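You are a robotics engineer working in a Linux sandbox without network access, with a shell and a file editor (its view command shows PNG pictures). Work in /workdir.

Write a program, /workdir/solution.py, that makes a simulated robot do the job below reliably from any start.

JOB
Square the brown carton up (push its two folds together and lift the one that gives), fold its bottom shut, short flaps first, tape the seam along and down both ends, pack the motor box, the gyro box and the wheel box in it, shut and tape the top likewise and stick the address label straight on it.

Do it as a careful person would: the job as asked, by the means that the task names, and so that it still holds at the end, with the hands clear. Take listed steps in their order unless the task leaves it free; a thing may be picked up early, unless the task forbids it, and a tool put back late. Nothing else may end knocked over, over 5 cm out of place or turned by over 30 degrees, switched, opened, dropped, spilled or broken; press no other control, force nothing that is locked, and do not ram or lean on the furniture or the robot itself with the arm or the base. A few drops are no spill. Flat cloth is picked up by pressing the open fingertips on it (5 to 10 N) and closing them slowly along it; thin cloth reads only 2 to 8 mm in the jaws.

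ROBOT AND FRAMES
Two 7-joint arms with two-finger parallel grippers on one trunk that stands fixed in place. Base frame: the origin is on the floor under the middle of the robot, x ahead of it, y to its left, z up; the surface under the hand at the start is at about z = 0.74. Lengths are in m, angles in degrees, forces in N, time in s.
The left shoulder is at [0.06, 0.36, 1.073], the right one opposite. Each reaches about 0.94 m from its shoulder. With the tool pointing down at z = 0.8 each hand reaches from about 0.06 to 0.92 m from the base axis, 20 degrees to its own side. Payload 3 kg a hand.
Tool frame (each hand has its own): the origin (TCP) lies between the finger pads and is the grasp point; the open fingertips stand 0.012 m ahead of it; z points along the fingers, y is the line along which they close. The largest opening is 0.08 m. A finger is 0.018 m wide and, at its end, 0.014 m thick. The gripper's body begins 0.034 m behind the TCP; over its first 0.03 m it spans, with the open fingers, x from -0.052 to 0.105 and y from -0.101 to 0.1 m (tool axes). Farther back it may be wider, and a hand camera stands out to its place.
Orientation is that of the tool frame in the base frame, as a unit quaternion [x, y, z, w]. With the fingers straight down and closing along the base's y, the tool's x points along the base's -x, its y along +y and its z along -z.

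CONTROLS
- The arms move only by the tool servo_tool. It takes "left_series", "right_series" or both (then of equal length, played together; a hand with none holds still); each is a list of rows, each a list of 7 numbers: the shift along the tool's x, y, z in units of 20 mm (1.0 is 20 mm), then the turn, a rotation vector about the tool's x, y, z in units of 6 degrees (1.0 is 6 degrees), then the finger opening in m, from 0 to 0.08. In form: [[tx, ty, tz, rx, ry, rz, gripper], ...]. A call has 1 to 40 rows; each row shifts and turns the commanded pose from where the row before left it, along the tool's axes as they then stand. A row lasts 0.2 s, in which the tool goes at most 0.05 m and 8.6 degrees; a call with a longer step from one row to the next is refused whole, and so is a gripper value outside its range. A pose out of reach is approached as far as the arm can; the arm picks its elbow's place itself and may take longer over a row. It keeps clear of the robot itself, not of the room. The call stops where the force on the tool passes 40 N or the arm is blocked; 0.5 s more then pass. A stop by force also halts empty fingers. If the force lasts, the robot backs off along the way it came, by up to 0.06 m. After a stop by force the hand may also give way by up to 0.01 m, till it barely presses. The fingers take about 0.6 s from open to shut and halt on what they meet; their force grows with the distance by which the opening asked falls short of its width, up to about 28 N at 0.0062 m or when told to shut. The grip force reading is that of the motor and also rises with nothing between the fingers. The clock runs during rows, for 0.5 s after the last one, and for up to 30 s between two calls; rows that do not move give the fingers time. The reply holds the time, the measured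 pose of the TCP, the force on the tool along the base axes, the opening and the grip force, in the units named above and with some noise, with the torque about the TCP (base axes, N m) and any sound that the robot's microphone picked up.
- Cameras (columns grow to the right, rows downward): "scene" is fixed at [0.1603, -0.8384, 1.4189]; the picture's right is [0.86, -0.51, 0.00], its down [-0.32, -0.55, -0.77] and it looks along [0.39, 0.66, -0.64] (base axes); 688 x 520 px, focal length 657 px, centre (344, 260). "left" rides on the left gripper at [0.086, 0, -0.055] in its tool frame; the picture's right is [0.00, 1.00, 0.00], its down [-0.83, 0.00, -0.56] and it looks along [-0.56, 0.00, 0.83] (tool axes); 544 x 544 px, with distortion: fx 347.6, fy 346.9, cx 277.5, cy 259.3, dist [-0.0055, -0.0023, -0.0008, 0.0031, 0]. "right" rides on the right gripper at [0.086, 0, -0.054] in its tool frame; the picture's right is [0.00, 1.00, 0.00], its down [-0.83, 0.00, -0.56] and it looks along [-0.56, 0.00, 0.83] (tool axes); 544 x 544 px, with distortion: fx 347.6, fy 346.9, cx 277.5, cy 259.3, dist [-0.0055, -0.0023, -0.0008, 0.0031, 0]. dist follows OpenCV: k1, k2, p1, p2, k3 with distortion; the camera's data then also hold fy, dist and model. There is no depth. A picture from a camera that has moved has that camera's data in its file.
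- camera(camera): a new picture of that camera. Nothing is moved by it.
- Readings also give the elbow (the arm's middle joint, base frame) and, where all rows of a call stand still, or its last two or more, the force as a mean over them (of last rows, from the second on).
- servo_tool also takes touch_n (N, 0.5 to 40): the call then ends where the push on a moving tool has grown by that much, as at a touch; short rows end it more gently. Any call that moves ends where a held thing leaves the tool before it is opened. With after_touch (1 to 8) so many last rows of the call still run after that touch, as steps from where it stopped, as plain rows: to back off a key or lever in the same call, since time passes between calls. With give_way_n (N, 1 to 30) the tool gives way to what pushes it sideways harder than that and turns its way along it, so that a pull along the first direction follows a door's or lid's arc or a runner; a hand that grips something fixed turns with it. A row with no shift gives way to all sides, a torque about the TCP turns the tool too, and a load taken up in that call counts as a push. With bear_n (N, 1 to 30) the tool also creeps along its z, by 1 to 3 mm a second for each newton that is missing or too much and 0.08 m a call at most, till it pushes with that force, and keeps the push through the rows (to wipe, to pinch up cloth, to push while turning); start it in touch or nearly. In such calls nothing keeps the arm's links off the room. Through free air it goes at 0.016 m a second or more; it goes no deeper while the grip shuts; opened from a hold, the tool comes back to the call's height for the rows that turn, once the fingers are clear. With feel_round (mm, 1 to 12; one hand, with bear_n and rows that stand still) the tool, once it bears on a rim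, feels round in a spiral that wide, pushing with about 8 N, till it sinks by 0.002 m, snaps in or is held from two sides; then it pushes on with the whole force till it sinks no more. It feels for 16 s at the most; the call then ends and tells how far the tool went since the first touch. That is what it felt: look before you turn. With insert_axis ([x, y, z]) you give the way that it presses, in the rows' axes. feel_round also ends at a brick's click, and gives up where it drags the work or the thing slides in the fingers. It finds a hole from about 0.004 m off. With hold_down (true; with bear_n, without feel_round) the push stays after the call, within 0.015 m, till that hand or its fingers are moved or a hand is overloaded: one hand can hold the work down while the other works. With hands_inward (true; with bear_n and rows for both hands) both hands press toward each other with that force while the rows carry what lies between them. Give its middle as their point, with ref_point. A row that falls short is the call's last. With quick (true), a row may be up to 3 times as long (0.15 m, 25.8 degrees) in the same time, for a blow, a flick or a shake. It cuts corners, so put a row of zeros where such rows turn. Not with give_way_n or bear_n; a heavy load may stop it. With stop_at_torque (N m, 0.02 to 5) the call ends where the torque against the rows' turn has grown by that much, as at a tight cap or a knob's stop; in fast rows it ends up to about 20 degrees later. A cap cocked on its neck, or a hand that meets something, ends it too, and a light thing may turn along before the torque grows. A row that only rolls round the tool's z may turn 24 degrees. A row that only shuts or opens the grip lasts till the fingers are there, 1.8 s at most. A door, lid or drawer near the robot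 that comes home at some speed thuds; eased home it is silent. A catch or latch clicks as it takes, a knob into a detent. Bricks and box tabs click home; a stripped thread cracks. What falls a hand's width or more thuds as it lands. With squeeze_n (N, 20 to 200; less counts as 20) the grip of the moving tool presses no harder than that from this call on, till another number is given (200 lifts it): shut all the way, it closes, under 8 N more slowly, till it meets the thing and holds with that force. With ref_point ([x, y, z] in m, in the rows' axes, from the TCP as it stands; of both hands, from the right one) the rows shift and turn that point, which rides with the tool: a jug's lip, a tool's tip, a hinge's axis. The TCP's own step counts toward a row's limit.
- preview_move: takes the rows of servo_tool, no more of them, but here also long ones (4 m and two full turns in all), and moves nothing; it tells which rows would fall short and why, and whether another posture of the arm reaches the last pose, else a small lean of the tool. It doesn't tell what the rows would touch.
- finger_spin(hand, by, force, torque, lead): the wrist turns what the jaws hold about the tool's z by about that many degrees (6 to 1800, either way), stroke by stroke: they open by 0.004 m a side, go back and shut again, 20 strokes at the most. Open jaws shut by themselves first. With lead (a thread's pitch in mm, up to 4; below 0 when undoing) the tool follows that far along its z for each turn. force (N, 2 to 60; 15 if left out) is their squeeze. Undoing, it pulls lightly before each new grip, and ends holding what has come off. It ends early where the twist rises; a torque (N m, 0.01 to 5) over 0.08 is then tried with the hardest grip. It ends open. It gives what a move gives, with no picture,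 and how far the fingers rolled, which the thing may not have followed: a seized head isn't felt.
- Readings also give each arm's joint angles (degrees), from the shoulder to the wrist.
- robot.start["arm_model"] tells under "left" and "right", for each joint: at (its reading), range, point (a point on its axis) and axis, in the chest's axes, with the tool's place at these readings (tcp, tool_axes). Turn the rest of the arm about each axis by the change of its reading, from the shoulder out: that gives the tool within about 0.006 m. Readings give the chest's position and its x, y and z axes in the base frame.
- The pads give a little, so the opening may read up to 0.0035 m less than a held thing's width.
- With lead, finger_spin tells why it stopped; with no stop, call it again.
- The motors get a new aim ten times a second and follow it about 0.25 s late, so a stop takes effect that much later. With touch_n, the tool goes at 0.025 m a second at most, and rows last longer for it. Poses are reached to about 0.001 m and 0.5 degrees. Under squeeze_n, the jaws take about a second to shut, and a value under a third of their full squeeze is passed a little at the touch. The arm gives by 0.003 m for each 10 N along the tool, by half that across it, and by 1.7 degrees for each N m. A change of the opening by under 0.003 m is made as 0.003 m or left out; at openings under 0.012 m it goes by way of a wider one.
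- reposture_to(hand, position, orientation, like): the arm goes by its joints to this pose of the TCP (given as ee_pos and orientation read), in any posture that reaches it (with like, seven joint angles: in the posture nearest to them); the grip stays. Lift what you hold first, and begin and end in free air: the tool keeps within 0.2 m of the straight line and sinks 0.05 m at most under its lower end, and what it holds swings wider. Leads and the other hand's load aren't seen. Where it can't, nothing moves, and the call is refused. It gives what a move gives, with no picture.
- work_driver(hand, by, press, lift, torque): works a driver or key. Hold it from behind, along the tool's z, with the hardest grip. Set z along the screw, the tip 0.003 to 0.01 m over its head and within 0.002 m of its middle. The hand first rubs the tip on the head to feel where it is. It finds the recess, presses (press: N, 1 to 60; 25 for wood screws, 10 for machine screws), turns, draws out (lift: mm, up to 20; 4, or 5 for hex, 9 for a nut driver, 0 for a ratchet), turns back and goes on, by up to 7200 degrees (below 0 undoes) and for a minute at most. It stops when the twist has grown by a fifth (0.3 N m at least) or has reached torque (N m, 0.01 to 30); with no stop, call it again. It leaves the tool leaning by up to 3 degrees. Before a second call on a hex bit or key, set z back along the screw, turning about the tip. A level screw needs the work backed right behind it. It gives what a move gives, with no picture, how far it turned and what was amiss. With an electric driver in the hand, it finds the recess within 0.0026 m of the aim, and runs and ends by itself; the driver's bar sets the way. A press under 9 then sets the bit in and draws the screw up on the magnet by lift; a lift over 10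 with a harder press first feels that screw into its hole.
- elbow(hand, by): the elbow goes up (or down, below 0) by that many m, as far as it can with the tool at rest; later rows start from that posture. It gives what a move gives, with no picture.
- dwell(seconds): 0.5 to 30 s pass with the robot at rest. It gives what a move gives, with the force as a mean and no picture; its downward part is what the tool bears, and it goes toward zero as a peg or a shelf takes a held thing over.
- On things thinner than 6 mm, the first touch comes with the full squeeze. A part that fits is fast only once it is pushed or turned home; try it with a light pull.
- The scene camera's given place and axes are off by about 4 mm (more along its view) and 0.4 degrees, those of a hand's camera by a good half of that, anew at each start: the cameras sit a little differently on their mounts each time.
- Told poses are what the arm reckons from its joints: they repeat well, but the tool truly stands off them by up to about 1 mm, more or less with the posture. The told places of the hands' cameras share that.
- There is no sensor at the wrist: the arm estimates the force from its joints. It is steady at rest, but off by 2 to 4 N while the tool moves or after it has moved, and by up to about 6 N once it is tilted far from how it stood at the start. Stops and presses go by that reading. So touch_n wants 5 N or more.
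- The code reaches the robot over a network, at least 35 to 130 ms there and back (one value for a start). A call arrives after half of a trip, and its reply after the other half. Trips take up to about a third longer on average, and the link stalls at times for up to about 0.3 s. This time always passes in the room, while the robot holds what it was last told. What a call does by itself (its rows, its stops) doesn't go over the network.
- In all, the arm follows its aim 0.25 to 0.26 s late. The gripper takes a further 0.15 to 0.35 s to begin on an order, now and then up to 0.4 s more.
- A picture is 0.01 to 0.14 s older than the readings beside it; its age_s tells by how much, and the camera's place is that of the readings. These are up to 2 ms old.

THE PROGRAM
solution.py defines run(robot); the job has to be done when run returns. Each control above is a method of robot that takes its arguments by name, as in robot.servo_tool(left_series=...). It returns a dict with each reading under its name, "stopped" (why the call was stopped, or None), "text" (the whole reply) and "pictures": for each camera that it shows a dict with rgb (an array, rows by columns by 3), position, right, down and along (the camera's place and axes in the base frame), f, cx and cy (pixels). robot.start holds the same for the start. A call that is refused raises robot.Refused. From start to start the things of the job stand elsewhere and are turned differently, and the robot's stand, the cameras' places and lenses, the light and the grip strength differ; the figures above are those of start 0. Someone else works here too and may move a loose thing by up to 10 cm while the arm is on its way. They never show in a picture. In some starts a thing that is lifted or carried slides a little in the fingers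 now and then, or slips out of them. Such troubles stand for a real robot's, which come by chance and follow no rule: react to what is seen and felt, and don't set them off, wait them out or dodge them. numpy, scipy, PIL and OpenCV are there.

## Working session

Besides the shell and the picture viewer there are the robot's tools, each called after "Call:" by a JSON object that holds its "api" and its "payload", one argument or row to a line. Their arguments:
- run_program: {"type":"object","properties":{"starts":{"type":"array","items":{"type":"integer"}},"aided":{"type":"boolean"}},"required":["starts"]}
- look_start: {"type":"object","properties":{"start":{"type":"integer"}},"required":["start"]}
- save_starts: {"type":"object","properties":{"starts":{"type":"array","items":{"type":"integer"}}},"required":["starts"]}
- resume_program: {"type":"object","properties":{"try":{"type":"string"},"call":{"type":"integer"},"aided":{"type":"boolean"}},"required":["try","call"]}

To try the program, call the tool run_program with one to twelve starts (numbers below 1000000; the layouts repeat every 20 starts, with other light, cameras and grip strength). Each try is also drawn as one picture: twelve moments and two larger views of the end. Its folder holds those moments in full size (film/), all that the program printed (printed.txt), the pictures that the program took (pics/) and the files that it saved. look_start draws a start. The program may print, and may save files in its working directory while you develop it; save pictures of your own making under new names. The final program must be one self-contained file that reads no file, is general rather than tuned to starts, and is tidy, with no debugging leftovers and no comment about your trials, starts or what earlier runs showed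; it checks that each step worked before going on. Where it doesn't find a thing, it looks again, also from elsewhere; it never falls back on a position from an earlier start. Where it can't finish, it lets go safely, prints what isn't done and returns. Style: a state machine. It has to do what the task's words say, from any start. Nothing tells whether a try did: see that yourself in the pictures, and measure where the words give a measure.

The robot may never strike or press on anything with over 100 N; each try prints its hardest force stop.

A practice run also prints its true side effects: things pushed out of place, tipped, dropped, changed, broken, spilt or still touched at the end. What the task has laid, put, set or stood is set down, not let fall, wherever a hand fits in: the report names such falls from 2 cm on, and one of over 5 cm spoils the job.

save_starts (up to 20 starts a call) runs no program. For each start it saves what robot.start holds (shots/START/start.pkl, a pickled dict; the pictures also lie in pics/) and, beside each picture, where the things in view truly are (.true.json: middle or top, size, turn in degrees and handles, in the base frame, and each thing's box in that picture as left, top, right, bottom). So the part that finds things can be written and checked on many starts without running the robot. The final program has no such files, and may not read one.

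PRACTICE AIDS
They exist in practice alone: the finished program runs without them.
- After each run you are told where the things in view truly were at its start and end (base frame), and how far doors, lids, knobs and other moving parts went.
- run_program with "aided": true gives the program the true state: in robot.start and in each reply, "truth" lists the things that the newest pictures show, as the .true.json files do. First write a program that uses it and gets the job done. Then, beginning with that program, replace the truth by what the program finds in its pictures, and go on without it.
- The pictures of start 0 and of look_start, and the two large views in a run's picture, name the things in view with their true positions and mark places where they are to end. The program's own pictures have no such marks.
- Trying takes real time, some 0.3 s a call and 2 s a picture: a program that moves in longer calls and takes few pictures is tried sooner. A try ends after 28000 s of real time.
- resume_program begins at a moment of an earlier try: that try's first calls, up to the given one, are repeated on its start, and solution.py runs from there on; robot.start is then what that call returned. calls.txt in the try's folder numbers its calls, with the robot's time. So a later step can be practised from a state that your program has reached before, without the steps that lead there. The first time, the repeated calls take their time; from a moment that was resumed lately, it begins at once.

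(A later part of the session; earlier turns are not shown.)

```bash
cd /workdir && sed -n 1,560p solution.py
```

```text
"""Square, shut, tape, pack, close and label a carton with two arms."""

import math
import re
from collections import Counter
from contextlib import contextmanager, suppress
from functools import partial
from typing import NamedTuple

import cv2
import numpy as np
from scipy.optimize import least_squares, minimize
from scipy.spatial.transform import Rotation

# ---------------------------------------------------------------- geometry

X, Y, Z = np.eye(3)
ORIGIN = np.zeros(3)


def vec(*values):
    return np.array(values, float)


def unit(v):
    return v / np.linalg.norm(v)


def sin(degrees):
    return math.sin(math.radians(degrees))


def cos(degrees):
    return math.cos(math.radians(degrees))


def wrap(degrees, period=360):
    """The equal angle nearest to zero."""
    return (degrees + period / 2) % period - period / 2


def heading(v):
    return math.degrees(math.atan2(v[1], v[0]))


def ramp(value, low, high):
    """0 at low, 1 at high."""
    return np.clip((value - low) / (high - low), 0, 1)


def span(start, stop, step):
    """Values after start, up to stop, at most step apart."""
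    count = max(1, math.ceil(abs(stop - start) / step - 1e-9))
    return np.linspace(start, stop, count + 1)[1:]


def turned(axis, degrees):
    return cv2.Rodrigues(axis * math.radians(degrees))[0]


def axes(z, x):
    """The orientation with that z axis and its x axis nearest to x."""
    z = unit(z)
    x = unit(x - z * (x @ z))
    return np.column_stack([x, np.cross(z, x), z])


class Pose(NamedTuple):
    p: np.ndarray
    R: np.ndarray

    def __call__(self, points):
        return self.p + np.asarray(points) @ self.R.T

    def __matmul__(self, other):
        return Pose(self(other.p), self.R @ other.R)

    def inverse(self):
        return Pose(-self.p @ self.R, self.R.T)

    def shifted(self, shift):
        return Pose(self.p + shift, self.R)

    def blend(self, other, share):
        turn = Rotation.from_matrix(self.R.T @ other.R).as_rotvec()
        return Pose(self.p + share * (other.p - self.p), self.R @ cv2.Rodrigues(share * turn)[0])

    def angle_to(self, other):
        return math.degrees(math.acos(np.clip((np.trace(self.R.T @ other.R) - 1) / 2, -1, 1)))

    @property
    def yaw(self):
        return heading(self.R[:, 0])


def place(x, y, z, yaw=0.0):
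    return Pose(vec(x, y, z), turned(Z, yaw))


def twist(axis, degrees):
    return Pose(ORIGIN, turned(axis, degrees))


def apart(a, b):
    return np.linalg.norm((a.p - b.p)[:2])


def corners(low, high):
    return np.stack(np.meshgrid(*zip(low, high)), -1).reshape(-1, 3)


def circle(radius, count=48):
    return np.array([vec(radius * cos(angle), radius * sin(angle), 0) for angle in np.arange(count) * 360 / count])


def put(own, point, R):
    """The pose with orientation R whose own point lies at point."""
    return Pose(point - R @ own, R)


# ---------------------------------------------------------------- the things

TABLE = 0.74

# The carton's frame lies in the middle of its walls, x along the seam, z toward the end in work.
LENGTH, WIDTH = 0.095, 0.0675  # half of the inside
BOARD = 0.0035
FLAP = 0.067
SHORT_HINGE, LONG_HINGE, LID = 0.0415, 0.0455, 0.0465
ON_SIDE, ON_FLAPS, ON_BOTTOM = TABLE + 0.071, TABLE + 0.113, TABLE + LID  # heights of that middle
FLAT_LENGTH, FLAT_WIDTH = LENGTH + WIDTH, 0.1115

BOXES = {"motor box": vec(0.068, 0.048, 0.036), "gyro box": vec(0.060, 0.042, 0.026),
         "wheel box": vec(0.086, 0.045, 0.030)}
FLOOR, STACK = 2 * BOARD - LID, 0.07  # in the carton's frame, and how high boxes may be stacked on it

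# The gun's frame lies in its handle, x toward the roller, y toward the roll.
GUN_HEIGHT = TABLE + 0.029
HANDLE, HANDLE_END = corners((-0.1, -0.011, -0.012), (0.03, 0.011, 0.012)), -0.078 * X
ROLLER, ROLLER_RADIUS = vec(0.194, -0.033, 0), 0.012
NOSE = vec(0.2025, -0.0415, -0.028)
CREEP = 0.00033  # of the hanging gun out of the jaws, for each degree that it is levered in them
ROLL, ROLL_RADIUS = vec(0.0875, 0.0265, 0), 0.055
ROLL_RIMS = np.vstack([ROLL + circle(ROLL_RADIUS, 24) + side * 0.025 * Z for side in (-1, 1)])
# How the gun may come to rest, in a frame on the table under its roll, with x toward its nose.
GUN_RESTS = {name: put(ROLL, height * Z, turned(Y, pitch) @ turned(X, roll)) for name, height, pitch, roll in (
    ("upright", 0.029, 0, 0), ("on its back", 0.029, -4, 180),
    ("on its rim", 0.055, -22, -90), ("on its nose", 0.055, 50, -90), ("on its edge", 0.059, -6, 90))}
LYING = "upright", "on its back"
TAIL = 0.052  # of tape down each end

LEAFLET_LEAN, LEAFLET_TOP = 29.5, TABLE + 0.265


class Trouble(Exception):
    """A step did not go as it should."""


class OutOfReach(Trouble):
    """A hand fell short of a pose."""

    def __str__(self):
        return f"the {self.args[0]} hand fell short"


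class Lost(Trouble):
    """A thing has slipped out of the hands."""


class Unseen(Trouble):
    """A thing was not found in the pictures."""

    def __str__(self):
        return f"the {self.args[0]} was not found"


def expect(condition, trouble, kind=Trouble):
    if not condition:
        raise kind(trouble)


# ---------------------------------------------------------------- the arms

HANDS = LEFT, RIGHT = "left", "right"
SIDE = {LEFT: 1, RIGHT: -1}
SHOULDER = {hand: vec(0.06, 0.36 * SIDE[hand], 1.073) for hand in HANDS}
DOWN = axes(-Z, -X)
WRIST_MIDDLE = -45
CLEAR_HEIGHT = 1.04
PARK = {LEFT: Pose(vec(0.44, 0.24, 1.08), DOWN), RIGHT: Pose(vec(0.44, -0.52, 1.08), DOWN)}
PARK_JOINTS = {LEFT: [18, -25, 0, 145, 0, 60, 18], RIGHT: [-23, -23, 0, 143, 0, 60, -23]}
ELBOW_OUT = [-45, 55, 75, 96, -40, 80, -78]  # of the right arm, so that the left hand can work beside its forearm
WRIST_ACROSS = [45, 0, 0, 140, 115, 30, -135]  # of the left arm, so that its hand can point to the right
POINTING_AHEAD = ([30, 25, 0, 125, 0, -10, -75], [-10, 30, 35, 120, -120, 30, 30],  # postures of the left arm
                  [-35, 50, 62, 115, -135, 30, 10], [-65, 70, 75, 135, -145, 40, -10])


def hand_parts(opening):
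    """Boxes that outline a hand: fingers, palm, motor, camera and wrist."""
    return [((-0.009, opening / 2, -0.034), (0.009, opening / 2 + 0.015, 0.012)),
            ((-0.009, -opening / 2 - 0.015, -0.034), (0.009, -opening / 2, 0.012)),
            ((-0.019, -0.102, -0.15), (0.019, 0.102, -0.036)),
            ((-0.052, -0.016, -0.078), (-0.026, 0.016, -0.034)),
            ((0.067, -0.013, -0.075), (0.105, 0.013, -0.036)),
            ((-0.042, -0.042, -0.26), (0.042, 0.042, -0.1))]


def lean_and_spin(R):
    """Splits an orientation into a lean from the vertical and a spin from DOWN."""
    axis = np.cross(-Z, R[:, 2])
    size = np.linalg.norm(axis)
    lean = axis / size * math.atan2(size, -R[2, 2]) if size > 1e-9 else ORIGIN
    return lean, heading(-cv2.Rodrigues(-lean)[0] @ R[:, 0])


def wrist_angle(hand, pose, near=WRIST_MIDDLE):
    """About what the last joint reads at that pose, and the spin that goes with it."""
    bearing = heading(pose.p - SHOULDER[hand])
    angle = near + wrap(SIDE[hand] * (lean_and_spin(pose.R)[1] - bearing) - near)
    return angle, bearing + SIDE[hand] * angle


def within_reach(hand, pose):
    """That pose, drawn in or out if the arm would be stretched or folded up."""
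    arm = pose(-0.23 * Z) - SHOULDER[hand]
    out, limits = math.hypot(*arm[:2]), np.sqrt(np.maximum(vec(0.3, 0.76) ** 2 - arm[2] ** 2, 0))
    return pose.shifted((np.clip(out, *limits) - out) * unit(arm * (X + Y)))


class Arms:
    """Moves the hands through poses given in the base frame."""

    def __init__(self, robot):
        self.robot = robot
        self.reading = robot.start
        self.aim = {hand: self.pose(hand) for hand in HANDS}
        self.opening = {hand: float(np.clip(self.gap(hand), 0, 0.08)) for hand in HANDS}
        self.heard = ""
        self.trail = []

    def pose(self, hand):
        turn = Rotation.from_quat(self.reading[hand + "_orientation"])
        return Pose(vec(*self.reading[hand + "_ee_pos"]), turn.as_matrix())

    def gap(self, hand):
        return self.reading[hand + "_finger_gap"]

    def holds(self, hand):
        """Whether the shut fingers are kept apart by something thick."""
        return self.opening[hand] == 0 and self.gap(hand) > 0.012

    def squeeze(self):
        """By how much a thing between the hands keeps them farther apart than they were told to be."""
        return np.linalg.norm(self.pose(LEFT).p - self.pose(RIGHT).p) - np.linalg.norm(self.aim[LEFT].p - self.aim[RIGHT].p)

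    def order(self, control, **arguments):
        try:
            self.reading = getattr(self.robot, control)(**arguments)
        except self.robot.Refused as refusal:
            raise Trouble(f"the robot refused: {refusal}") from None
        self.heard += " ".join(str(value) for key, value in self.reading.items() if "heard" in key)

    def dwell(self, seconds):
        self.order("dwell", seconds=seconds)

    def settle(self, hands=HANDS):
        """Takes the measured poses for the commanded ones."""
        for hand in hands:
            self.aim[hand] = self.pose(hand)

    def rows(self, hand, poses):
        rows, last = [], self.aim[hand]
        for pose in poses:
            step = last.inverse() @ pose
            turn = Rotation.from_matrix(step.R).as_rotvec(degrees=True)
            rows.append([*map(float, step.p / 0.02), *map(float, turn / 6), self.opening[hand]])
            last = pose
        return rows

    def play(self, paths, **options):
        """One row for each pose. Tells whether a touch that was asked for ended it."""
        count = len(next(iter(paths.values())))
        for first in range(0, count, 40):
            part = {hand: path[first:first + 40] for hand, path in paths.items()}
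            holding = [hand for hand in part if self.holds(hand)]
            self.order("servo_tool", **{hand + "_series": self.rows(hand, path) for hand, path in part.items()}, **options)
            stopped = self.reading["stopped"] or ""
            row = re.search(r"row (\d+)", stopped)
            gone = int(row[1]) - 1 if row else 40
            self.trail.append(({hand: [self.aim[hand], *path[:gone]] for hand, path in part.items()}, dict(self.opening)))
            self.aim.update({hand: path[-1] for hand, path in part.items()})
            touched = "touch_n" in options and "force on the tool" in stopped
            short = [hand for hand in part if hand + " hand out of reach" in self.reading["text"]]
            if stopped or short:
                self.settle(HANDS if stopped and "changed by" not in stopped else part)
            if "left the tool" in stopped:
                self.dwell(1.5)
            expect(all(map(self.holds, holding)), "a thing has slipped out of the fingers", Lost)
            if touched:
                return True
            expect(not stopped, "a move was " + stopped.split(";")[0].split(" (the")[0])
            if short:
                raise OutOfReach(short[0])
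        return False

    def move(self, ways, opening=None, step=0.04, turn=8, **options):
        """Straight lines from pose to pose; with two hands, their poses are reached together."""
        if opening is not None:
            self.opening.update({hand: float(opening) for hand in ways})
        paths = {hand: [] for hand in ways}
        now = {hand: self.aim[hand] for hand in ways}
        for goals in zip(*ways.values()):
            goals = dict(zip(ways, goals))
            size = max(max(np.linalg.norm(goal.p - now[hand].p) / step, goal.angle_to(now[hand]) / turn)
                       for hand, goal in goals.items())
            for hand, goal in goals.items():
                paths[hand] += [now[hand].blend(goal, share) for share in span(0, 1, 1 / max(size, 1))]
            now = goals
        return self.play(paths, **options)

    def persist(self, ways, tries=3, **options):
        """Like move, but after a jolt has stopped the hands they go on from where they are."""
        try:
            self.move(ways, **options)
        except Trouble as trouble:
            if isinstance(trouble, Lost) or tries == 1:
                raise
            behind = np.sum([[np.linalg.norm(pose.p - self.aim[hand].p) for pose in way] for hand, way in ways.items()], 0)
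            self.persist({hand: way[behind.argmin():] for hand, way in ways.items()}, tries - 1, step=0.004)

    def shift(self, hands, by, **options):
        return self.move({hand: [self.aim[hand].shifted(by)] for hand in hands}, **options)

    def grip(self, hand, opening, **options):
        self.opening[hand] = float(opening)
        self.order("servo_tool", **{hand + "_series": self.rows(hand, [self.aim[hand]])}, **options)
        self.trail.append(({hand: [self.aim[hand]]}, dict(self.opening)))

    def set_down(self, hands):
        """Lowers what those hands hold till it touches, and lets it go."""
        for hand in filter(self.holds, hands):
            self.shift([hand], (TABLE + 0.014 - self.aim[hand].p[2]) * Z, touch_n=6)
            self.grip(hand, min(self.gap(hand) + 0.02, 0.08))

    @contextmanager
    def undone_on_trouble(self):
        """If something goes wrong within, the hands go back the way they came, and so put back what they hold."""
        self.trail = []
        try:
            yield
        except Lost:
            raise
        except Trouble:
            for ways, openings in self.trail[::-1]:
                for hand in ways:
                    if self.opening[hand] != openings[hand]:
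                        self.grip(hand, openings[hand])
                with suppress(OutOfReach):
                    self.move({hand: way[::-1] for hand, way in ways.items()}, step=0.02, turn=8.5)
            raise

    def flight(self, hand, goal, height):
        """Up, over and down, turning the way that the wrist allows."""
        start = self.aim[hand]
        spins = (wrist_angle(hand, start, self.reading[hand + "_joint angles"][6])[1],
                 wrist_angle(hand, goal)[1])
        leans = lean_and_spin(start.R)[0], lean_and_spin(goal.R)[0]
        ends = [pose.shifted(Z * max(0, height - pose.p[2])) for pose in (start, goal)]
        size = max(np.linalg.norm(ends[1].p - ends[0].p) / 0.045,
                   math.hypot(spins[1] - spins[0], math.degrees(np.linalg.norm(leans[1] - leans[0]))) / 7.5)
        over = [Pose(ends[0].p + share * (ends[1].p - ends[0].p),
                     cv2.Rodrigues(leans[0] + share * (leans[1] - leans[0]))[0]
                     @ turned(Z, spins[0] + share * (spins[1] - spins[0])) @ DOWN)
                for share in span(0, 1, 1 / max(size, 1))]
        return [ends[0]], over, [goal]

    def fly(self, goals, opening, height):
        ways = {hand: [] for hand in goals}
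        for legs in zip(*(self.flight(hand, goal, height) for hand, goal in goals.items())):
            count = max(map(len, legs))
            for hand, leg in zip(goals, legs):
                ways[hand] += leg + leg[-1:] * (count - len(leg))
        pace = 0.55 if any(map(self.holds, goals)) else 1
        self.move(ways, opening=opening, step=0.048 * pace, turn=8.4 * pace)

    def travel(self, goals, opening=None, height=CLEAR_HEIGHT):
        """Takes hands through free air, above that height; an arm that falls short draws back and starts anew."""
        try:
            self.fly(goals, opening, height)
        except OutOfReach as short:
            hand, = short.args
            if "other arm" in self.reading["text"]:
                self.shift([hand], 0.1 * SIDE[hand] * Y)
            else:
                self.reposture(hand, PARK[hand], PARK_JOINTS[hand])
            self.fly(goals, opening, height)

    def reposture(self, hand, pose, joints):
        """Takes a hand to that pose, with the arm's joints about at those angles."""
        self.order("reposture_to", hand=hand, position=pose.p.tolist(), like=joints,
                   orientation=Rotation.from_matrix(pose.R).as_quat().tolist())
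        if self.reading["stopped"]:
            self.settle()
            raise Trouble(f"the {hand} arm was stopped while it changed its posture")
        self.aim[hand] = pose

    def begin(self, hand, way, postures):
        """Takes a hand to the start of that way, in the first of those postures from which the arm can follow it."""
        for joints in postures:
            self.reposture(hand, way[0], joints)
            if "every row is in reach" in self.robot.preview_move(**{hand + "_series": self.rows(hand, way[1:])})["text"]:
                return
        raise OutOfReach(hand)

    def park(self, hands=HANDS):
        """Takes the hands out of the way, and elbows that have wandered back to their usual places."""
        self.travel({hand: PARK[hand] for hand in hands})
        for hand in hands:
            if np.abs(vec(*self.reading[hand + "_joint angles"]) - PARK_JOINTS[hand]).max() > 15:
                self.reposture(hand, PARK[hand], PARK_JOINTS[hand])

# ---------------------------------------------------------------- where the hands go
# Each function gives hand poses in the frame of the thing that is worked on.

NEAR_EDGE, FAR_EDGE = vec(0.009, 0, 0.012), vec(-0.009, 0, 0.012)  # of the fingertips, as from the camera
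FINGER_WIDTH = 0.018
GUN_GRIP = Pose(0.017 * X, np.diag([-1.0, 1, -1]))
CLAMP_OPENING, HOLD_OPENING, GUN_OPENING, SHORT_OPENING = 0.03, 0.042, 0.05, 0.055
GRASP_SLACK = 0.02  # by which the jaws are wider than a box
LIGHT_SQUEEZE, BOX_SQUEEZE, FULL_SQUEEZE = 20, 24, 200
FLAT_ANGLE, OVERBEND = 2, 131  # of the end walls: in the flat carton, and from where they spring back to square
FAR_LEAN = 5  # of the gun at the carton's far end


def leaning(push, degrees, camera):
    """Fingers down and tipped toward push; camera tells the side on which the camera rides."""
    return axes(push * sin(degrees) - Z * cos(degrees), camera)


def at(frame, beats):
    """Turns a list of {hand: pose in that frame} into {hand: list of poses in the base frame}."""
    return {hand: [frame @ beat[hand] for beat in beats] for hand in beats[0]}


def at_left_fold(x, z):
    return put(FAR_EDGE, vec(x, 0, z), leaning(X, 5, -X))


def at_right_fold(x, z):
    return put(NEAR_EDGE, vec(x, 0, z), leaning(-X, 20, -X))


def backstop(rise=0.0, back=0.0):
    """The left fingertips behind the flat carton's left fold."""
    return at_left_fold(-FLAT_LENGTH - 0.0075 - back, rise)


def riding(angle):
    """How far the carton slides away and the left hand rises, once the left wall leans on that hand's body."""
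    ride, arm = 49.7, 0.0625
    leaned = max(angle, ride)
    return arm * (cos(ride) - cos(leaned)), arm * (sin(leaned) - sin(ride))


def at_both_folds(angle, floor, gap=0.0, lift=0.0):
    """The left hand as a backstop and the right one leading its fold, while the end walls stand at that angle."""
    slide, rise = riding(angle)
    x = 0.138 + 2 * WIDTH * (cos(angle) - 1) + np.interp(angle, (8, 30), (0, 0.008)) + slide
    z = 0.0082 + 2 * WIDTH * (sin(angle) - sin(FLAT_ANGLE)) - np.interp(angle, (50, 60), (0, 0.002))
    return {LEFT: backstop(floor + rise), RIGHT: at_right_fold(x + gap, z + lift)}


def beside_both_folds(angle=FLAT_ANGLE, gap=0.0345):
    return at_both_folds(angle, 0.007, gap, 0.005 * ramp(angle, 10, 60))


def backing_off(rise):
    """The left hand's way from behind the fold, round the wall that leans on it."""
    return [{LEFT: backstop(rise + up, back)} for up, back in ((0, 0.02), (0.08, 0.03), (0.14, 0.03))]


def on_top_wall(angle, rise=0.0):
    """The left hand on the tube's upper wall and the right one at its corner, while the end walls stand at that angle."""
    x, z = 2 * WIDTH * cos(angle), 2 * WIDTH * sin(angle) + rise
    return {LEFT: at_left_fold(x - 0.079, z + 0.0045), RIGHT: at_right_fold(x + 0.063, z + 0.0015)}


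def tube_hold(gap, rise=0.0):
    """Both hands from above on the end walls of the squared tube, which lies with its top flaps toward y.

    They are rolled, so that the two fingertips of each bear at different heights and keep the walls upright.
    """
    reach = LENGTH + BOARD + gap
    return {LEFT: put(FAR_EDGE, vec(-reach, 0, 0.044 + rise), turned(X, 20) @ leaning(X, 22, -X)),
            RIGHT: put(NEAR_EDGE, vec(reach, 0, 0.044 + rise), turned(X, -20) @ leaning(-X, 22, -X))}


def tube_clamp(gap):
    """Both hands from the sides on the tube's end walls, rolled so that they can tip it a quarter turn."""
    down = Y * sin(55) - Z * cos(55)
    return {hand: put(NEAR_EDGE, vec(0, -0.018, 0.038) - inward * (LENGTH + BOARD + gap),
                      axes(inward * cos(18) + down * sin(18), inward))
            for hand, inward in ((LEFT, X), (RIGHT, -X))}


def flap_pinch(rise=0.0):
    """The right hand astride the upright right long flap."""
    return Pose(vec(0, -WIDTH - BOARD / 2, LONG_HINGE + FLAP - 0.016 + rise), DOWN)


def on_short_flaps(inside, height):
    """Each hand astride an end wall, its inner fingertip that far inside and above the hinge."""
    beat = {}
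    for hand, inward in ((LEFT, X), (RIGHT, -X)):
        R = leaning(inward, 18, SIDE[hand] * Y) @ turned(Y, -18)
        finger = vec(0, math.copysign(SHORT_OPENING / 2, R[:, 1] @ inward), 0.012)
        beat[hand] = put(finger, inward * (inside - LENGTH) + Z * (SHORT_HINGE + height), R)
    return beat


def on_long_flaps(angle, rise=0.0, out=0.0):
    """The fingertips on the outside of the long flaps, folded in by that angle."""
    beat = {}
    for hand in HANDS:
        inward = -SIDE[hand] * Y
        R = leaning(inward, 22, -inward)
        along, face = inward * sin(angle) + Z * cos(angle), Z * sin(angle) - inward * cos(angle)
        reach = FLAP * along + 0.019 * R[:, 2] if angle < -22 else 0.048 * along
        point = -inward * (WIDTH + out) + Z * (LONG_HINGE + rise) + reach + BOARD * face - SIDE[hand] * 0.02 * X
        beat[hand] = put(FAR_EDGE, point, R)
    return beat


def in_long_flaps(angle, rise=0.0):
    """The fingertips on the inside of the long flaps, folded in by that angle."""
    beat = {}
    for hand in HANDS:
        inward = -SIDE[hand] * Y
        point = (-inward * WIDTH + Z * (LONG_HINGE + rise) - SIDE[hand] * 0.02 * X
                 + 0.05 * (inward * sin(angle) + Z * cos(angle)))
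        beat[hand] = put(NEAR_EDGE, point, leaning(inward, 20, -inward))
    return beat


def on_both_short_flaps(rise):
    """The left fingertips on both short flaps, out of the right long flap's sweep."""
    return put(NEAR_EDGE, vec(0, 0.04, SHORT_HINGE + rise), leaning(-Y, 12, Y))


def box_grip(size, rise=0.0):
    """A hand on the box's upper rim, a little toward the end at which its camera rides."""
    return Pose(vec(-0.014, 0, size[2] / 2 + 0.003 + rise), DOWN)


def touches_on(size):
    """The ways to set both fingertips on a top of that size and height, as far apart as it allows: each with its opening."""
    top = (TABLE + size[2]) * Z
    for spin in range(0, 360, 30):
        room = min((size[0] - 0.018) / max(abs(sin(spin)), 0.1), (size[1] - 0.018) / max(abs(cos(spin)), 0.1))
        for touch in (put(0.012 * Z, top, DOWN), put(NEAR_EDGE, top, leaning(X, 18, -X))):
```

```bash
cd /workdir && sed -n 561,1100p solution.py
```

```text
            yield twist(Z, spin) @ touch, room - 0.014


def in_carton(end, height):
    """A hand between the short flaps, toward that end (1 is far, -1 near), its camera toward the other."""
    return Pose(vec(0.029 * end, 0, height), axes(-Z, -end * X))


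def across_seam(rise):
    """The left fingertips on both long flaps, near the robot's end, the wrist away from the right arm."""
    push = vec(cos(50), -sin(50), 0)
    return put(NEAR_EDGE, vec(-0.06, 0, LID + rise), leaning(push, 30, -push))


def across_far_end(rise):
    """The right fingertips on both long flaps alike, so that they don't turn the carton."""
    return put(NEAR_EDGE, vec(0.07, 0, LID + rise), leaning(-X, 30, -X))


def beside_seam(rise):
    """The left fingertips on the left edge of the lid, out of the gun's way."""
    return put(NEAR_EDGE, vec(-0.01, 0.058, LID + rise), leaning(-Y, 30, Y))


def gun_raised(gun, grip):
    """The hand's way while it raises the lying gun about its nose; held level, the gun would tip in the fingers."""
    way = [gun @ put(NOSE, NOSE, turned(vec(cos(30), sin(30), 0), angle)) @ grip for angle in range(0, 56, 5)]
    return way[:4] + [within_reach(RIGHT, pose) for pose in way[4:] + [way[-1].shifted(vec(-0.06, 0, 0.08))]]


def at_handle_end(rest):
    """The hand on the lying gun, such that the gun's plate faces the camera once it hangs there."""
    camera = -X if rest == "upright" else X
    return Pose(GUN_RESTS[rest](HANDLE_END) + 0.003 * Z, leaning(camera, 12, camera))


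def over_handle_end(ahead, rise, lean):
    return Pose(HANDLE_END + vec(ahead, 0, rise), leaning(-X, lean, -X))


def laying_down():
    """The hand's shifts while the gun, hanging by its handle's end, swings about its nose from the touch on."""
    length = NOSE[0] - HANDLE_END[0]
    return [length * vec(sin(10) - sin(angle), 0, cos(angle) - cos(10)) for angle in span(10, 45, 5)]


def gun_at(x, z, lean, skew=0.0):
    """The gun with its roller there, running toward the robot, its handle leaning back by that angle.

    The farther it leans, the more of the skew turns it to the left, about the roller's right end.
    """
    nose, roll = -Z * cos(lean) - X * sin(lean), X * cos(lean) - Z * sin(lean)
    R = turned(Z, skew * ramp(lean, -10, -45)) @ np.column_stack([nose, roll, np.cross(nose, roll)])
    return put(ROLLER + 0.025 * Z, vec(x, -0.025, z), R)


def close_stations(*stations):
    """Stations of (x, z, lean, lever) on the way through those, close enough to keep the roller on its line."""
    found = []
    for start, stop in zip(stations, stations[1:]):
        size = max(math.hypot(*(stop - start)[:2]) / 0.007, abs(stop[2] - start[2]) / 3, abs(stop[3] - start[3]) / 2, 1)
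        found += [start + share * (stop - start) for share in span(0, 1, 1 / size)]
    return found


def side_clamp(lean, gap):
    """Both hands on the long walls of the carton standing upright, leaning from above by that angle.

    With a lean below 0 they lean from below, and the fingertips' other edge bears.
    """
    beat = {}
    for hand in HANDS:
        inward = -SIDE[hand] * Y
        R = axes(inward * cos(lean) - Z * sin(lean), Z)
        edge, height = (NEAR_EDGE, 0.022) if lean >= 0 else (FAR_EDGE, 0.004)
        beat[hand] = put(edge, height * Z - inward * (WIDTH + BOARD + gap), R)
    return beat


CAMERA = Pose(vec(0.086, 0, -0.055), Rotation.from_matrix(
    np.column_stack([Y, vec(-0.828, 0, -0.561), vec(-0.561, 0, 0.828)])).as_matrix())


def viewpoint(target, bearing, elevation, distance):
    """The hand whose camera sees the target from that bearing, clear of its own fingers."""
    back = vec(cos(bearing), sin(bearing), 0)
    eye = target + distance * (back * cos(elevation) + Z * sin(elevation))
    along = -back * cos(elevation - 8) - Z * sin(elevation - 8)
    return Pose(eye, axes(along, np.cross(back, Z))) @ CAMERA.inverse()


def on_label(x, z, pitch):
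    """The left hand holding the label by the end from which the frame's x runs."""
    return Pose(vec(x, 0, z), axes(X * cos(pitch) - Z * sin(pitch), Y))


def label_press(x, z, lean=0):
    """The right fingertips side by side on the label, leaning away from the left hand."""
    return put(NEAR_EDGE if lean else 0.012 * Z, vec(x, 0, z), leaning(-X, lean, X))


def above(point, attempt=0):
    """A viewpoint over that point of the table; each further attempt looks from elsewhere."""
    bearing, elevation = ((180, 76), (150, 68), (210, 68))[attempt % 3]
    return viewpoint(vec(np.clip(point[0], 0.42, 0.7), point[1], TABLE), bearing, elevation, 0.42)


def around(pose, attempt=0):
    """Viewpoints for both hands, across opposite corners of the carton."""
    bearing = 65 + wrap(pose.yaw - 15, 90) + (0, -18, 18)[attempt % 3]
    return {hand: viewpoint(pose.p, bearing - 180 * (hand == RIGHT), 48, 0.33 + 0.03 * (attempt > 0)) for hand in HANDS}


def from_the_right(pose):
    """A viewpoint for the right hand while the left one is at the carton."""
    return viewpoint(pose.p, pose.yaw - 80, 50, 0.33)


def facing_ends(pose, attempt=0):
    """Viewpoints onto the lid with its far end and with its near end: for both hands, or the right one in turn."""
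    aside = (36, 28, 44)[attempt % 3]
    far_left, far_right, near = (viewpoint(pose.p, pose.yaw + by, 42, 0.37) for by in (aside, -aside, aside - 180))
    if apart(far_left, within_reach(LEFT, far_left)) < 0.04:
        return [{LEFT: far_left, RIGHT: near}]
    return [{RIGHT: far_right}, {RIGHT: near}]

# ---------------------------------------------------------------- seeing

def bridged(image, reach):
    """The image with its gaps filled, where they are at most twice that many pixels wide in some direction."""
    filled = []
    for angle in range(0, 180, 30):
        line, way = np.zeros((2 * reach + 1,) * 2, np.uint8), np.round(reach * vec(cos(angle), sin(angle))).astype(int)
        cv2.line(line, (reach - way).tolist(), (reach + way).tolist(), 1)
        filled.append(cv2.morphologyEx(image, cv2.MORPH_CLOSE, line | line[::-1, ::-1]))
    return np.max(filled, 0)


# How well a pixel's redness, yellowness and brightness suit a colour.
COLOURS = {
    "card": lambda r, y, b: (ramp(r, 0.04, 0.11) * ramp(y, 0.07, 0.15) * ramp(r, 0.5, 0.42)
                             * np.maximum(ramp(y, 0.52, 0.44), ramp(b, -0.8, -0.65))),
    "red": lambda r, y, b: ramp(r - np.maximum(y, 0), 0.15, 0.3),
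    "warm": lambda r, y, b: ramp(r, 0.15, 0.3),
    "motor box": lambda r, y, b: ramp(-r - y, 0.15, 0.27) * ramp(y, 0.03, -0.03),
    "gyro box": lambda r, y, b: (np.maximum(ramp(y - r, 0.12, 0.28), ramp(b, -0.1, 0.05) * ramp(y - r, 0.02, 0.06))
                                 * ramp(r, -0.03, -0.09)),
    "wheel box": lambda r, y, b: (np.maximum(ramp(r, 0.42, 0.5), ramp(r - y / 2, 0.09, 0.15))
                                  * ramp(y, -0.02, 0.03) * ramp(r + b, -0.9, -0.7)),
    "dark": lambda r, y, b: ramp(b, -0.4, -0.6) * ramp(np.abs(r + 0.04), 0.16, 0.1) * ramp(np.abs(y + 0.05), 0.2, 0.13),
    "white": lambda r, y, b: ramp(b, -0.55, -0.35) * ramp(np.hypot(r, y), 0.2, 0.1),
}


def table_tones(tones, rgb):
    """The redness, yellowness and brightness of the white table."""
    red, yellow, bright = tones
    pale = (np.abs(red - 0.05) < 0.14) & (np.abs(yellow - 0.1) < 0.17) & (bright > np.percentile(bright, 97) - 0.5)
    white = pale & (np.max(rgb, 2) < 250)
    if white.sum() < 2000:
        white = bright >= np.percentile(bright, 90)
    return np.array([np.median(red[white]), np.median(yellow[white]), np.median(bright[pale | white])], np.float32)


class View:
    """A hand camera's picture, with its colours taken relative to the white table."""

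    def __init__(self, picture, hand, opening, white=None):
        self.hand = hand
        self.eye = Pose(vec(*picture["position"]), np.column_stack([picture[axis] for axis in ("right", "down", "along")]))
        self.focal, self.centre = vec(picture["f"], picture.get("fy", picture["f"])), vec(picture["cx"], picture["cy"])
        self.dist = vec(*picture.get("dist", [0] * 5))
        light = np.log(cv2.GaussianBlur(np.asarray(picture["rgb"], np.float32), (0, 0), 0.8) + 8)
        tones = np.stack([light[..., 0] - light[..., 1], light[..., 1] - light[..., 2], light[..., 1]])
        self.white = table_tones(tones, picture["rgb"]) if white is None else white
        self.red, self.yellow, self.bright = tones - self.white[:, None, None]
        self.free = np.ones(self.bright.shape, np.uint8)
        finger = corners((-0.013, opening / 2 - 0.003, -0.034), (0.014, opening / 2 + 0.03, 0.016))
        for part in (finger, finger * vec(1, -1, 1), corners((-0.02, -0.1, -0.04), (0.023, 0.1, -0.033))):
            self.hide(hand(part))
        self.maps = {}

    def hide(self, part):
        """Leaves out what lies behind that convex part."""
        cv2.fillConvexPoly(self.free, cv2.convexHull(self.pixels(part).astype(np.int32)), 0)

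    def without_floor(self, front, left):
        """Leaves out what is seen past the table's front and left edges."""
        pixels = np.dstack(np.meshgrid(*map(np.arange, self.free.shape[::-1])))
        rays = np.insert((pixels - self.centre) / self.focal, 2, 1, axis=2) @ self.eye.R.T
        points = self.eye.p + rays * (TABLE - self.eye.p[2]) / np.minimum(rays[..., 2:], -0.01)
        self.free[(points[..., 0] < front) | (points[..., 1] > left)] = 0
        return self

    def correct(self, mount_error):
        self.eye = Pose(self.eye(mount_error), self.eye.R)
        return self

    def votes(self, colour):
        """1 where that colour shows, -1 where it doesn't, 0 behind the fingers."""
        if colour not in self.maps:
            match = COLOURS[colour](self.red, self.yellow, self.bright).astype(np.float32)
            if colour in BOXES:
                glare = ramp(self.bright, 0.15, 0.3)
                match = np.maximum(bridged(match, int(5.5 / (self.eye.p[2] - TABLE))), glare / 2)
            self.maps[colour] = (2 * match - 1) * self.free
        return self.maps[colour]

    def pixels(self, points):
        local = (points - self.eye.p) @ self.eye.R
        xy = local[..., :2] / np.maximum(local[..., 2:], 0.01)
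        k1, k2, p1, p2, _ = self.dist
        r2 = np.minimum((xy ** 2).sum(-1, keepdims=True), 2)
        tangential = vec(p2, p1)
        distorted = xy * (1 + k1 * r2 + k2 * r2 ** 2 + 2 * (xy @ tangential)[..., None]) + r2 * tangential
        return distorted * self.focal + self.centre

    def sample(self, image, points):
        """The image's values at those points; nan where they aren't seen."""
        pixels = self.pixels(points).astype(np.float32)
        rows = pixels.reshape(-1, pixels.shape[-2], 2)
        image = np.where(self.free, image, np.float32("nan"))
        return cv2.remap(image, rows, None, cv2.INTER_LINEAR, borderValue=math.nan).reshape(pixels.shape[:-1])

    def count(self, colour, parts):
        """The sum of the votes within the outline of those convex parts, and the outline's area."""
        outlines = [self.pixels(part) for part in parts]
        points, size = np.vstack(outlines), self.free.shape[::-1]
        low, high = (np.clip(corner, 0, size).astype(int) for corner in (points.min(0), points.max(0) + 2))
        if (high <= low).any():
            return 0.0, 0
        mask = np.zeros((high - low)[::-1], np.uint8)
        for outline in outlines:
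            cv2.fillConvexPoly(mask, cv2.convexHull((16 * (outline - low)).astype(np.int32)), 1, shift=4)
        area = cv2.countNonZero(mask)
        return cv2.mean(self.votes(colour)[low[1]:high[1], low[0]:high[0]], mask)[0] * area, area

    def shows(self, colour, part):
        votes, area = self.count(colour, [part])
        return votes > 0.1 * area


PADS = np.array([[0.002, -0.0445, 0.0004], [0.002, 0.0445, 0.0004]])  # the middles of the dark pads, with the jaws wide open


def find_mount_error(views):
    """How far a camera sits from its told place, in its own axes, by where its views show the pads."""
    view, brightest = views[0], np.max([view.bright for view in views], 0)
    pads, seen = view.hand(PADS), []
    for corner in np.maximum(view.pixels(pads).astype(int) - 75, 0):
        window = brightest[corner[1]:corner[1] + 150, corner[0]:corner[0] + 150]
        dark = cv2.morphologyEx((window < np.percentile(window, 8) + 0.5).astype(np.uint8), cv2.MORPH_OPEN, np.ones((7, 7)))
        _, _, stats, middles = cv2.connectedComponentsWithStats(dark)
        seen.append(corner + middles[1 + stats[1:, cv2.CC_STAT_AREA].argmax()])
    error = least_squares(lambda shift: (view.pixels(pads - view.eye.R @ shift) - seen).ravel(), ORIGIN, x_scale=0.001).x
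    return error if np.linalg.norm(error) < 0.012 else ORIGIN


def plane(xs, ys, z=0.0):
    """Points at that height: rows along x, columns along y."""
    return np.stack(np.meshgrid(xs, ys, [z], indexing="ij"), -1)[:, :, 0]


def mosaic(views, image, xs, ys, z):
    """Each view's image on a level plane."""
    return np.array([view.sample(image(view), plane(xs, ys, z)) for view in views])


def mean_seen(images):
    seen = np.isfinite(images)
    return np.where(seen, images, 0).sum(0) / np.maximum(seen.sum(0), 1)


def spots(views, colour, z, radius, xs, ys, count=3):
    """Where, within those ranges, most of a disc at that height has the colour."""
    step = 0.004
    xs, ys = np.arange(*xs, step), np.arange(*ys, step)
    image = mean_seen(mosaic(views, lambda view: view.votes(colour) + 1, xs, ys, z)).astype(np.float32)
    size = 2 * round(radius / step) + 1
    disc = cv2.getStructuringElement(cv2.MORPH_ELLIPSE, (size, size)).astype(np.float32)
    image = cv2.filter2D(image, -1, disc, borderType=cv2.BORDER_CONSTANT)
    found, least = [], image.max() / 2
    while len(found) < count and image.max() > least:
        i, j = np.unravel_index(image.argmax(), image.shape)
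        found.append(vec(xs[i], ys[j], 0))
        cv2.circle(image, (int(j), int(i)), size, 0, -1)
    return found


def agreement(views, layers):
    """The votes for a model, given as layers of (colour, weight, convex parts), and the most that there could be."""
    counts = [(weight * votes, max(weight, 0) * area) for colour, weight, parts in layers for view in views
              for votes, area in [view.count(colour, parts)]]
    return np.sum(counts, 0)


def fit(views, model, guesses, steps):
    """The model's values that suit the views best, and how well they do (1 at best)."""
    loss = lambda values: -agreement(views, model(*values))[0]
    values = vec(*min(guesses, key=loss))
    for scale in (1, 0.4, 0.12):
        simplex = values + scale * np.vstack([np.zeros(len(values)), np.diag(steps)])
        options = dict(initial_simplex=simplex, maxfev=22 * len(values))
        values = minimize(loss, values, method="Nelder-Mead", options=options).x
    votes, most = agreement(views, model(*values))
    return values, votes / max(most, 1)


class Shape(NamedTuple):
    """How a rigid thing looks, in its own frame."""
    name: str
    height: float  # of its frame
    layers: list
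    mark: np.ndarray  # the middle of a patch in the first layer's colour
    radius: float  # of that patch
    least: float  # agreement by which it counts as found
    period: int = 360
    odds: float = 1.0  # by which it is preferred to other shapes of the same thing


LABEL = corners((-0.045, -0.03, 0), (0.045, 0.03, 0))
LABEL_ON_FEEDER, LABEL_ON_CARTON = place(-0.038, 0, 0), place(0, 0.032, LID)

FLAT = Shape("carton", TABLE, [("card", 1, [corners((-FLAT_LENGTH, -FLAT_WIDTH, 0.002), (FLAT_LENGTH, FLAT_WIDTH, 0.009))])],
             0.01 * Z, 0.12, 0.7, 180)
CORE = ROLL + circle(0.037, 24) + 0.026 * Z
GUN = Shape("tape gun", GUN_HEIGHT, [("red", 1, [HANDLE, CORE])], ROLL + 0.026 * Z, 0.037, 0.5)


def feeder_layers(label):
    """The dark feeder, less the label that lies on it at that pose."""
    return [("dark", 1, [corners((-0.059, -0.06, -0.075), (0.059, 0.06, 0)), label(LABEL)]), ("dark", -2, [label(LABEL)])]


FEEDER = Shape("label feeder", TABLE + 0.075, feeder_layers(LABEL_ON_FEEDER), -0.025 * Z, 0.06, 0.4)
STUCK_LABEL = Shape("label", ON_BOTTOM + LID, [("white", 2, [LABEL]), ("white", -1, [LABEL + 0.007 * np.sign(LABEL)])],
                    ORIGIN, 0.03, 0.3, 180)


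def placed(frame, layers):
    return [(colour, weight, [frame(part) for part in parts]) for colour, weight, parts in layers]


def box_shape(name, size, floor=TABLE):
    """A box with that size along its x, y and z; it most likely rests on a broad face."""
    return Shape(name, floor + size[2] / 2, [(name, 1, [corners(-size / 2, size / 2)])], size / 2 * Z, 0.03, 0.15, 180,
                 1.1 if size.argmin() == 2 else 1)


def fallen_gun_shape(rest):
    """The gun resting that way. On its back, its plate hides most of the roll."""
    roll, red = ROLL_RIMS, [HANDLE]
    if rest == "upright":
        red = [HANDLE, CORE]
    elif rest == "on its back":
        roll, red = roll[roll[:, 1] > 0.038], [np.minimum(HANDLE, 0.013), CORE[CORE[:, 1] > 0.038] * vec(1, 1, -1)]
    mark = vec(*GUN_RESTS[rest](roll.mean(0))[:2], 0.055)
    return Shape("tape gun", TABLE, placed(GUN_RESTS[rest], [("warm", 1, [roll]), ("red", 2, red)]), mark, 0.035, 0.4)


def fit_shape(views, shape, marks, yaws):
    """The pose of the thing, whose mark is near one of those points."""
    def pose(x, y, yaw):
        return put(shape.mark, vec(x, y, shape.height + shape.mark[2]), turned(Z, wrap(yaw)))

    def model(*values):
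        return placed(pose(*values), shape.layers)

    fits = [fit(views, model, [(*mark[:2], yaw) for yaw in yaws], (0.012, 0.012, 8)) for mark in marks]
    values, quality = max(fits, key=lambda fitted: agreement(views, model(*fitted[0]))[0], default=(ORIGIN, 0))
    if quality < shape.least:
        raise Unseen(shape.name)
    return pose(*values)


def find(views, shape, xs, ys):
    """The pose of the thing, wherever within those ranges it is."""
    marks = spots(views, shape.layers[0][0], shape.height + shape.mark[2], shape.radius, xs, ys)
    return fit_shape(views, shape, marks, range(0, shape.period, 6))


def find_near(views, shape, pose, within=0.13):
    x, y, _ = pose(shape.mark)
    return find(views, shape, (x - within, x + within), (y - within, y + within))


def find_again(views, shape, pose, within=0.012):
    """The pose of the thing from close by; it has to be about where it was."""
    found = fit_shape(views, shape, [pose(shape.mark)], [pose.yaw])
    expect(apart(found, pose) < within and found.angle_to(pose) < 10, f"the {shape.name} has moved")
    return found


def find_likeliest(views, shapes, xs, ys):
    """The key of the shape that suits the views best, and its pose."""
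    found = {}
    for key, shape in shapes.items():
        with suppress(Unseen):
            found[key] = find(views, shape, xs, ys)
    if not found:
        raise Unseen(shape.name)
    key = max(found, key=lambda key: shapes[key].odds * agreement(views, placed(found[key], shapes[key].layers))[0])
    return key, found[key]


WORK_X, WORK_Y = (0.2, 0.9), (-0.55, 0.15)


def find_flat(views):
    """The flat carton, its x toward the fold that is farther from the slits in its upper layer."""
    flat = find(views, FLAT, WORK_X, WORK_Y)

    def slit(pose):
        points = plane(np.linspace(-0.04, -0.021, 20), np.r_[-0.1:-0.055:10j, 0.055:0.1:10j], 0.01)
        profiles = np.array([view.sample(view.bright, pose(points)) for view in views])
        return mean_seen(np.ptp(profiles, axis=1).ravel())

    return max((flat, flat @ twist(Z, 180)), key=slit) @ place(-0.003, 0, 0)


def find_table(views):
    """The x of the table's front edge and the y of its left edge."""
    def edge(values, profile):
        rise = cv2.filter2D(profile, -1, np.sign(np.arange(-3.0, 4))[:, None], borderType=cv2.BORDER_REPLICATE)
        if rise.max() < 1:
            raise Unseen("table's edge")
        return values[rise.argmax()]

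    image = lambda xs, ys: mean_seen(mosaic(views, lambda view: (view.votes("white") + 1) / 2, xs, ys, TABLE))
    xs, ys = np.arange(0.2, 0.55, 0.003), np.arange(0.38, 0, -0.003)
    front = edge(xs, np.percentile(image(xs, np.arange(-0.45, 0.1, 0.01)), 80, axis=1))
    return front, edge(ys, np.percentile(image(front + np.arange(0.01, 0.15, 0.005), ys), 70, axis=0))


def find_leaflet(views, front):
    """The line of shadow at the foot of the leaflet that stands behind the work; its x runs across that line."""
    xs, ys = np.arange(0.36, 0.6, 0.002), np.arange(-0.12, 0.12, 0.008)
    frames, strength = [place(front, -0.2, TABLE, yaw) for yaw in np.arange(-14, 14.1, 0.7)], []
    for frame in frames:
        bright = np.array([view.sample(view.bright, frame(plane(xs, ys))) for view in views])
        beside = np.minimum(np.roll(bright, 9, 1), np.roll(bright, -3, 1))
        strength.append(np.median(mean_seen(np.clip(beside - bright, 0, 0.2) * (beside > -0.5)), 1))
    strength = np.array(strength)[:, 9:-3]
    strong = np.flatnonzero(strength.max(0) > max(0.03, 0.6 * strength.max()))
    if not strong.size:
        raise Unseen("leaflet")
    nearest = strength[:, :strong[0] + 6]
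    row, column = np.unravel_index(nearest.argmax(), nearest.shape)
    return frames[row] @ place(xs[9 + column], 0, 0)


def find_label(views, feeder):
    """The label's pose, also if it lies askew on the feeder."""
    def model(x, y, yaw, *label):
        return placed(place(x, y, FEEDER.height, yaw), feeder_layers(label_pose(*label)))

    def label_pose(along, across, skew):
        return place(along, across, 0, skew) @ LABEL_ON_FEEDER

    guesses = [(*feeder.p[:2], feeder.yaw - skew * share, 0, 0, skew) for skew in range(-48, 49, 8) for share in (0, 0.5, 1)]
    for _ in range(2):
        values, quality = fit(views, model, guesses, (0.006, 0.006, 5, 0.006, 0.006, 5))
        guesses = [values]
    if quality < FEEDER.least:
        raise Unseen("label")
    return place(*values[:2], FEEDER.height, values[2]) @ label_pose(*values[3:])


FLAPS = {"far": X, "near": -X, "left": Y, "right": -Y}  # each with the way that its wall faces


def carton_shape(depth, shear, flaps):
    """The body, down to that depth, and the flaps, folded in by those angles."""
    half = vec(LENGTH + BOARD, WIDTH + BOARD, 0)
    parts = [corners(-half - depth * Z, half + LONG_HINGE * Z)]
    for outward, angle in zip(FLAPS.values(), flaps):
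        hinge = outward * half + Z * (SHORT_HINGE if outward[0] else LONG_HINGE)
        tip = hinge + FLAP * (Z * cos(angle) - outward * sin(angle))
        side = np.cross(Z, outward) * half
        parts.append(np.array([hinge - side, hinge + side, tip - 0.96 * side, tip + 0.96 * side]))
    return [part + np.outer(np.clip(part[:, 1], -WIDTH, WIDTH), vec(sin(shear), cos(shear) - 1, 0)) for part in parts]


def find_tube(views, guess):
    """The carton lying on its side, and by how much its end walls lean."""
    def model(x, y, yaw, shear):
        frame = place(x, y, ON_SIDE + WIDTH * (cos(shear) - 1), yaw) @ twist(X, 90)
        return [("card", 1, [frame(part) for part in carton_shape(FLAT_WIDTH, shear, [0] * 4)])]

    starts = [guess.p, *spots(views, "card", ON_SIDE, 0.1, WORK_X, WORK_Y, 1)]
    guesses = [(*start[:2], guess.yaw + by) for start in starts for by in range(-90, 90, 10)]
    fits = [fit(views, model, [(*values, shear) for values in guesses], (0.01, 0.01, 5, 8)) for shear in (0, 60)]
    (x, y, yaw, shear), quality = max(fits, key=lambda fitted: agreement(views, model(*fitted[0]))[0])
    if quality < 0.75:
        raise Unseen("carton")
    return place(x, y, ON_SIDE, TIP_YAW + wrap(yaw - TIP_YAW, 180)), min(shear, 90 - FLAT_ANGLE)


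def find_carton(views, guess, flaps):
    """The upright carton and its flaps' angles. An angle that hardly shows in the outline stays as expected."""
    z = guess.p[2]

    def model(angles, x, y, yaw, shear):
        return [("card", 1, [place(x, y, z, yaw)(part) for part in carton_shape(z - TABLE, shear, angles.values())])]

    def merit(angles, values):
        surprise = sum(min((angles[flap] - flaps[flap]) ** 2 / 1600, 1) for flap in FLAPS)
        return agreement(views, model(angles, *values))[0] - 2500 * surprise

    def refined(values):
        angles = flaps
        for steps in (range(-180, 181, 10), range(-8, 9, 2)):
            for flap in FLAPS:
                trials = [{**angles, flap: angles[flap] + by} for by in steps if abs(angles[flap] + by) <= 90]
                angles = max(trials, key=lambda trial: merit(trial, values))
            values, quality = fit(views, partial(model, angles), [values], (0.004, 0.004, 2, 3))
        return angles, values, quality

    starts = [guess.p, *spots(views, "card", z, 0.08, WORK_X, WORK_Y, 1)]
    guesses = [(*start[:2], guess.yaw + by, 0) for start in starts for by in range(-90, 90, 10)]
    moved, _ = fit(views, partial(model, flaps), guesses, (0.01, 0.01, 5, 3))
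    angles, values, quality = max(refined(moved), refined((*guess.p[:2], guess.yaw, 0)), key=lambda found: merit(*found[:2]))
    if quality < 0.55:
        raise Unseen("carton")
    return place(*values[:2], z, values[2]), angles


def find_in_carton(views, name, carton):
    """The end of the open carton (1 is far, -1 near) toward which that box lies in it."""
    shape = box_shape(name, BOXES[name], TABLE + 0.02)._replace(least=0.3)
    x, y, _ = carton.inverse()(find_near(views, shape, carton, LENGTH).p)
    expect(abs(x) < LENGTH and abs(y) < WIDTH, name, Unseen)
    return 1 if x > 0 else -1


def find_slip(view, colour, body, ways):
    """How far a body, given in the hand's frame, has tipped between the fingers and slid those ways."""
    def slip(pitch, *slides):
        return Pose(np.dot(slides, ways), turned(Y, pitch))
```

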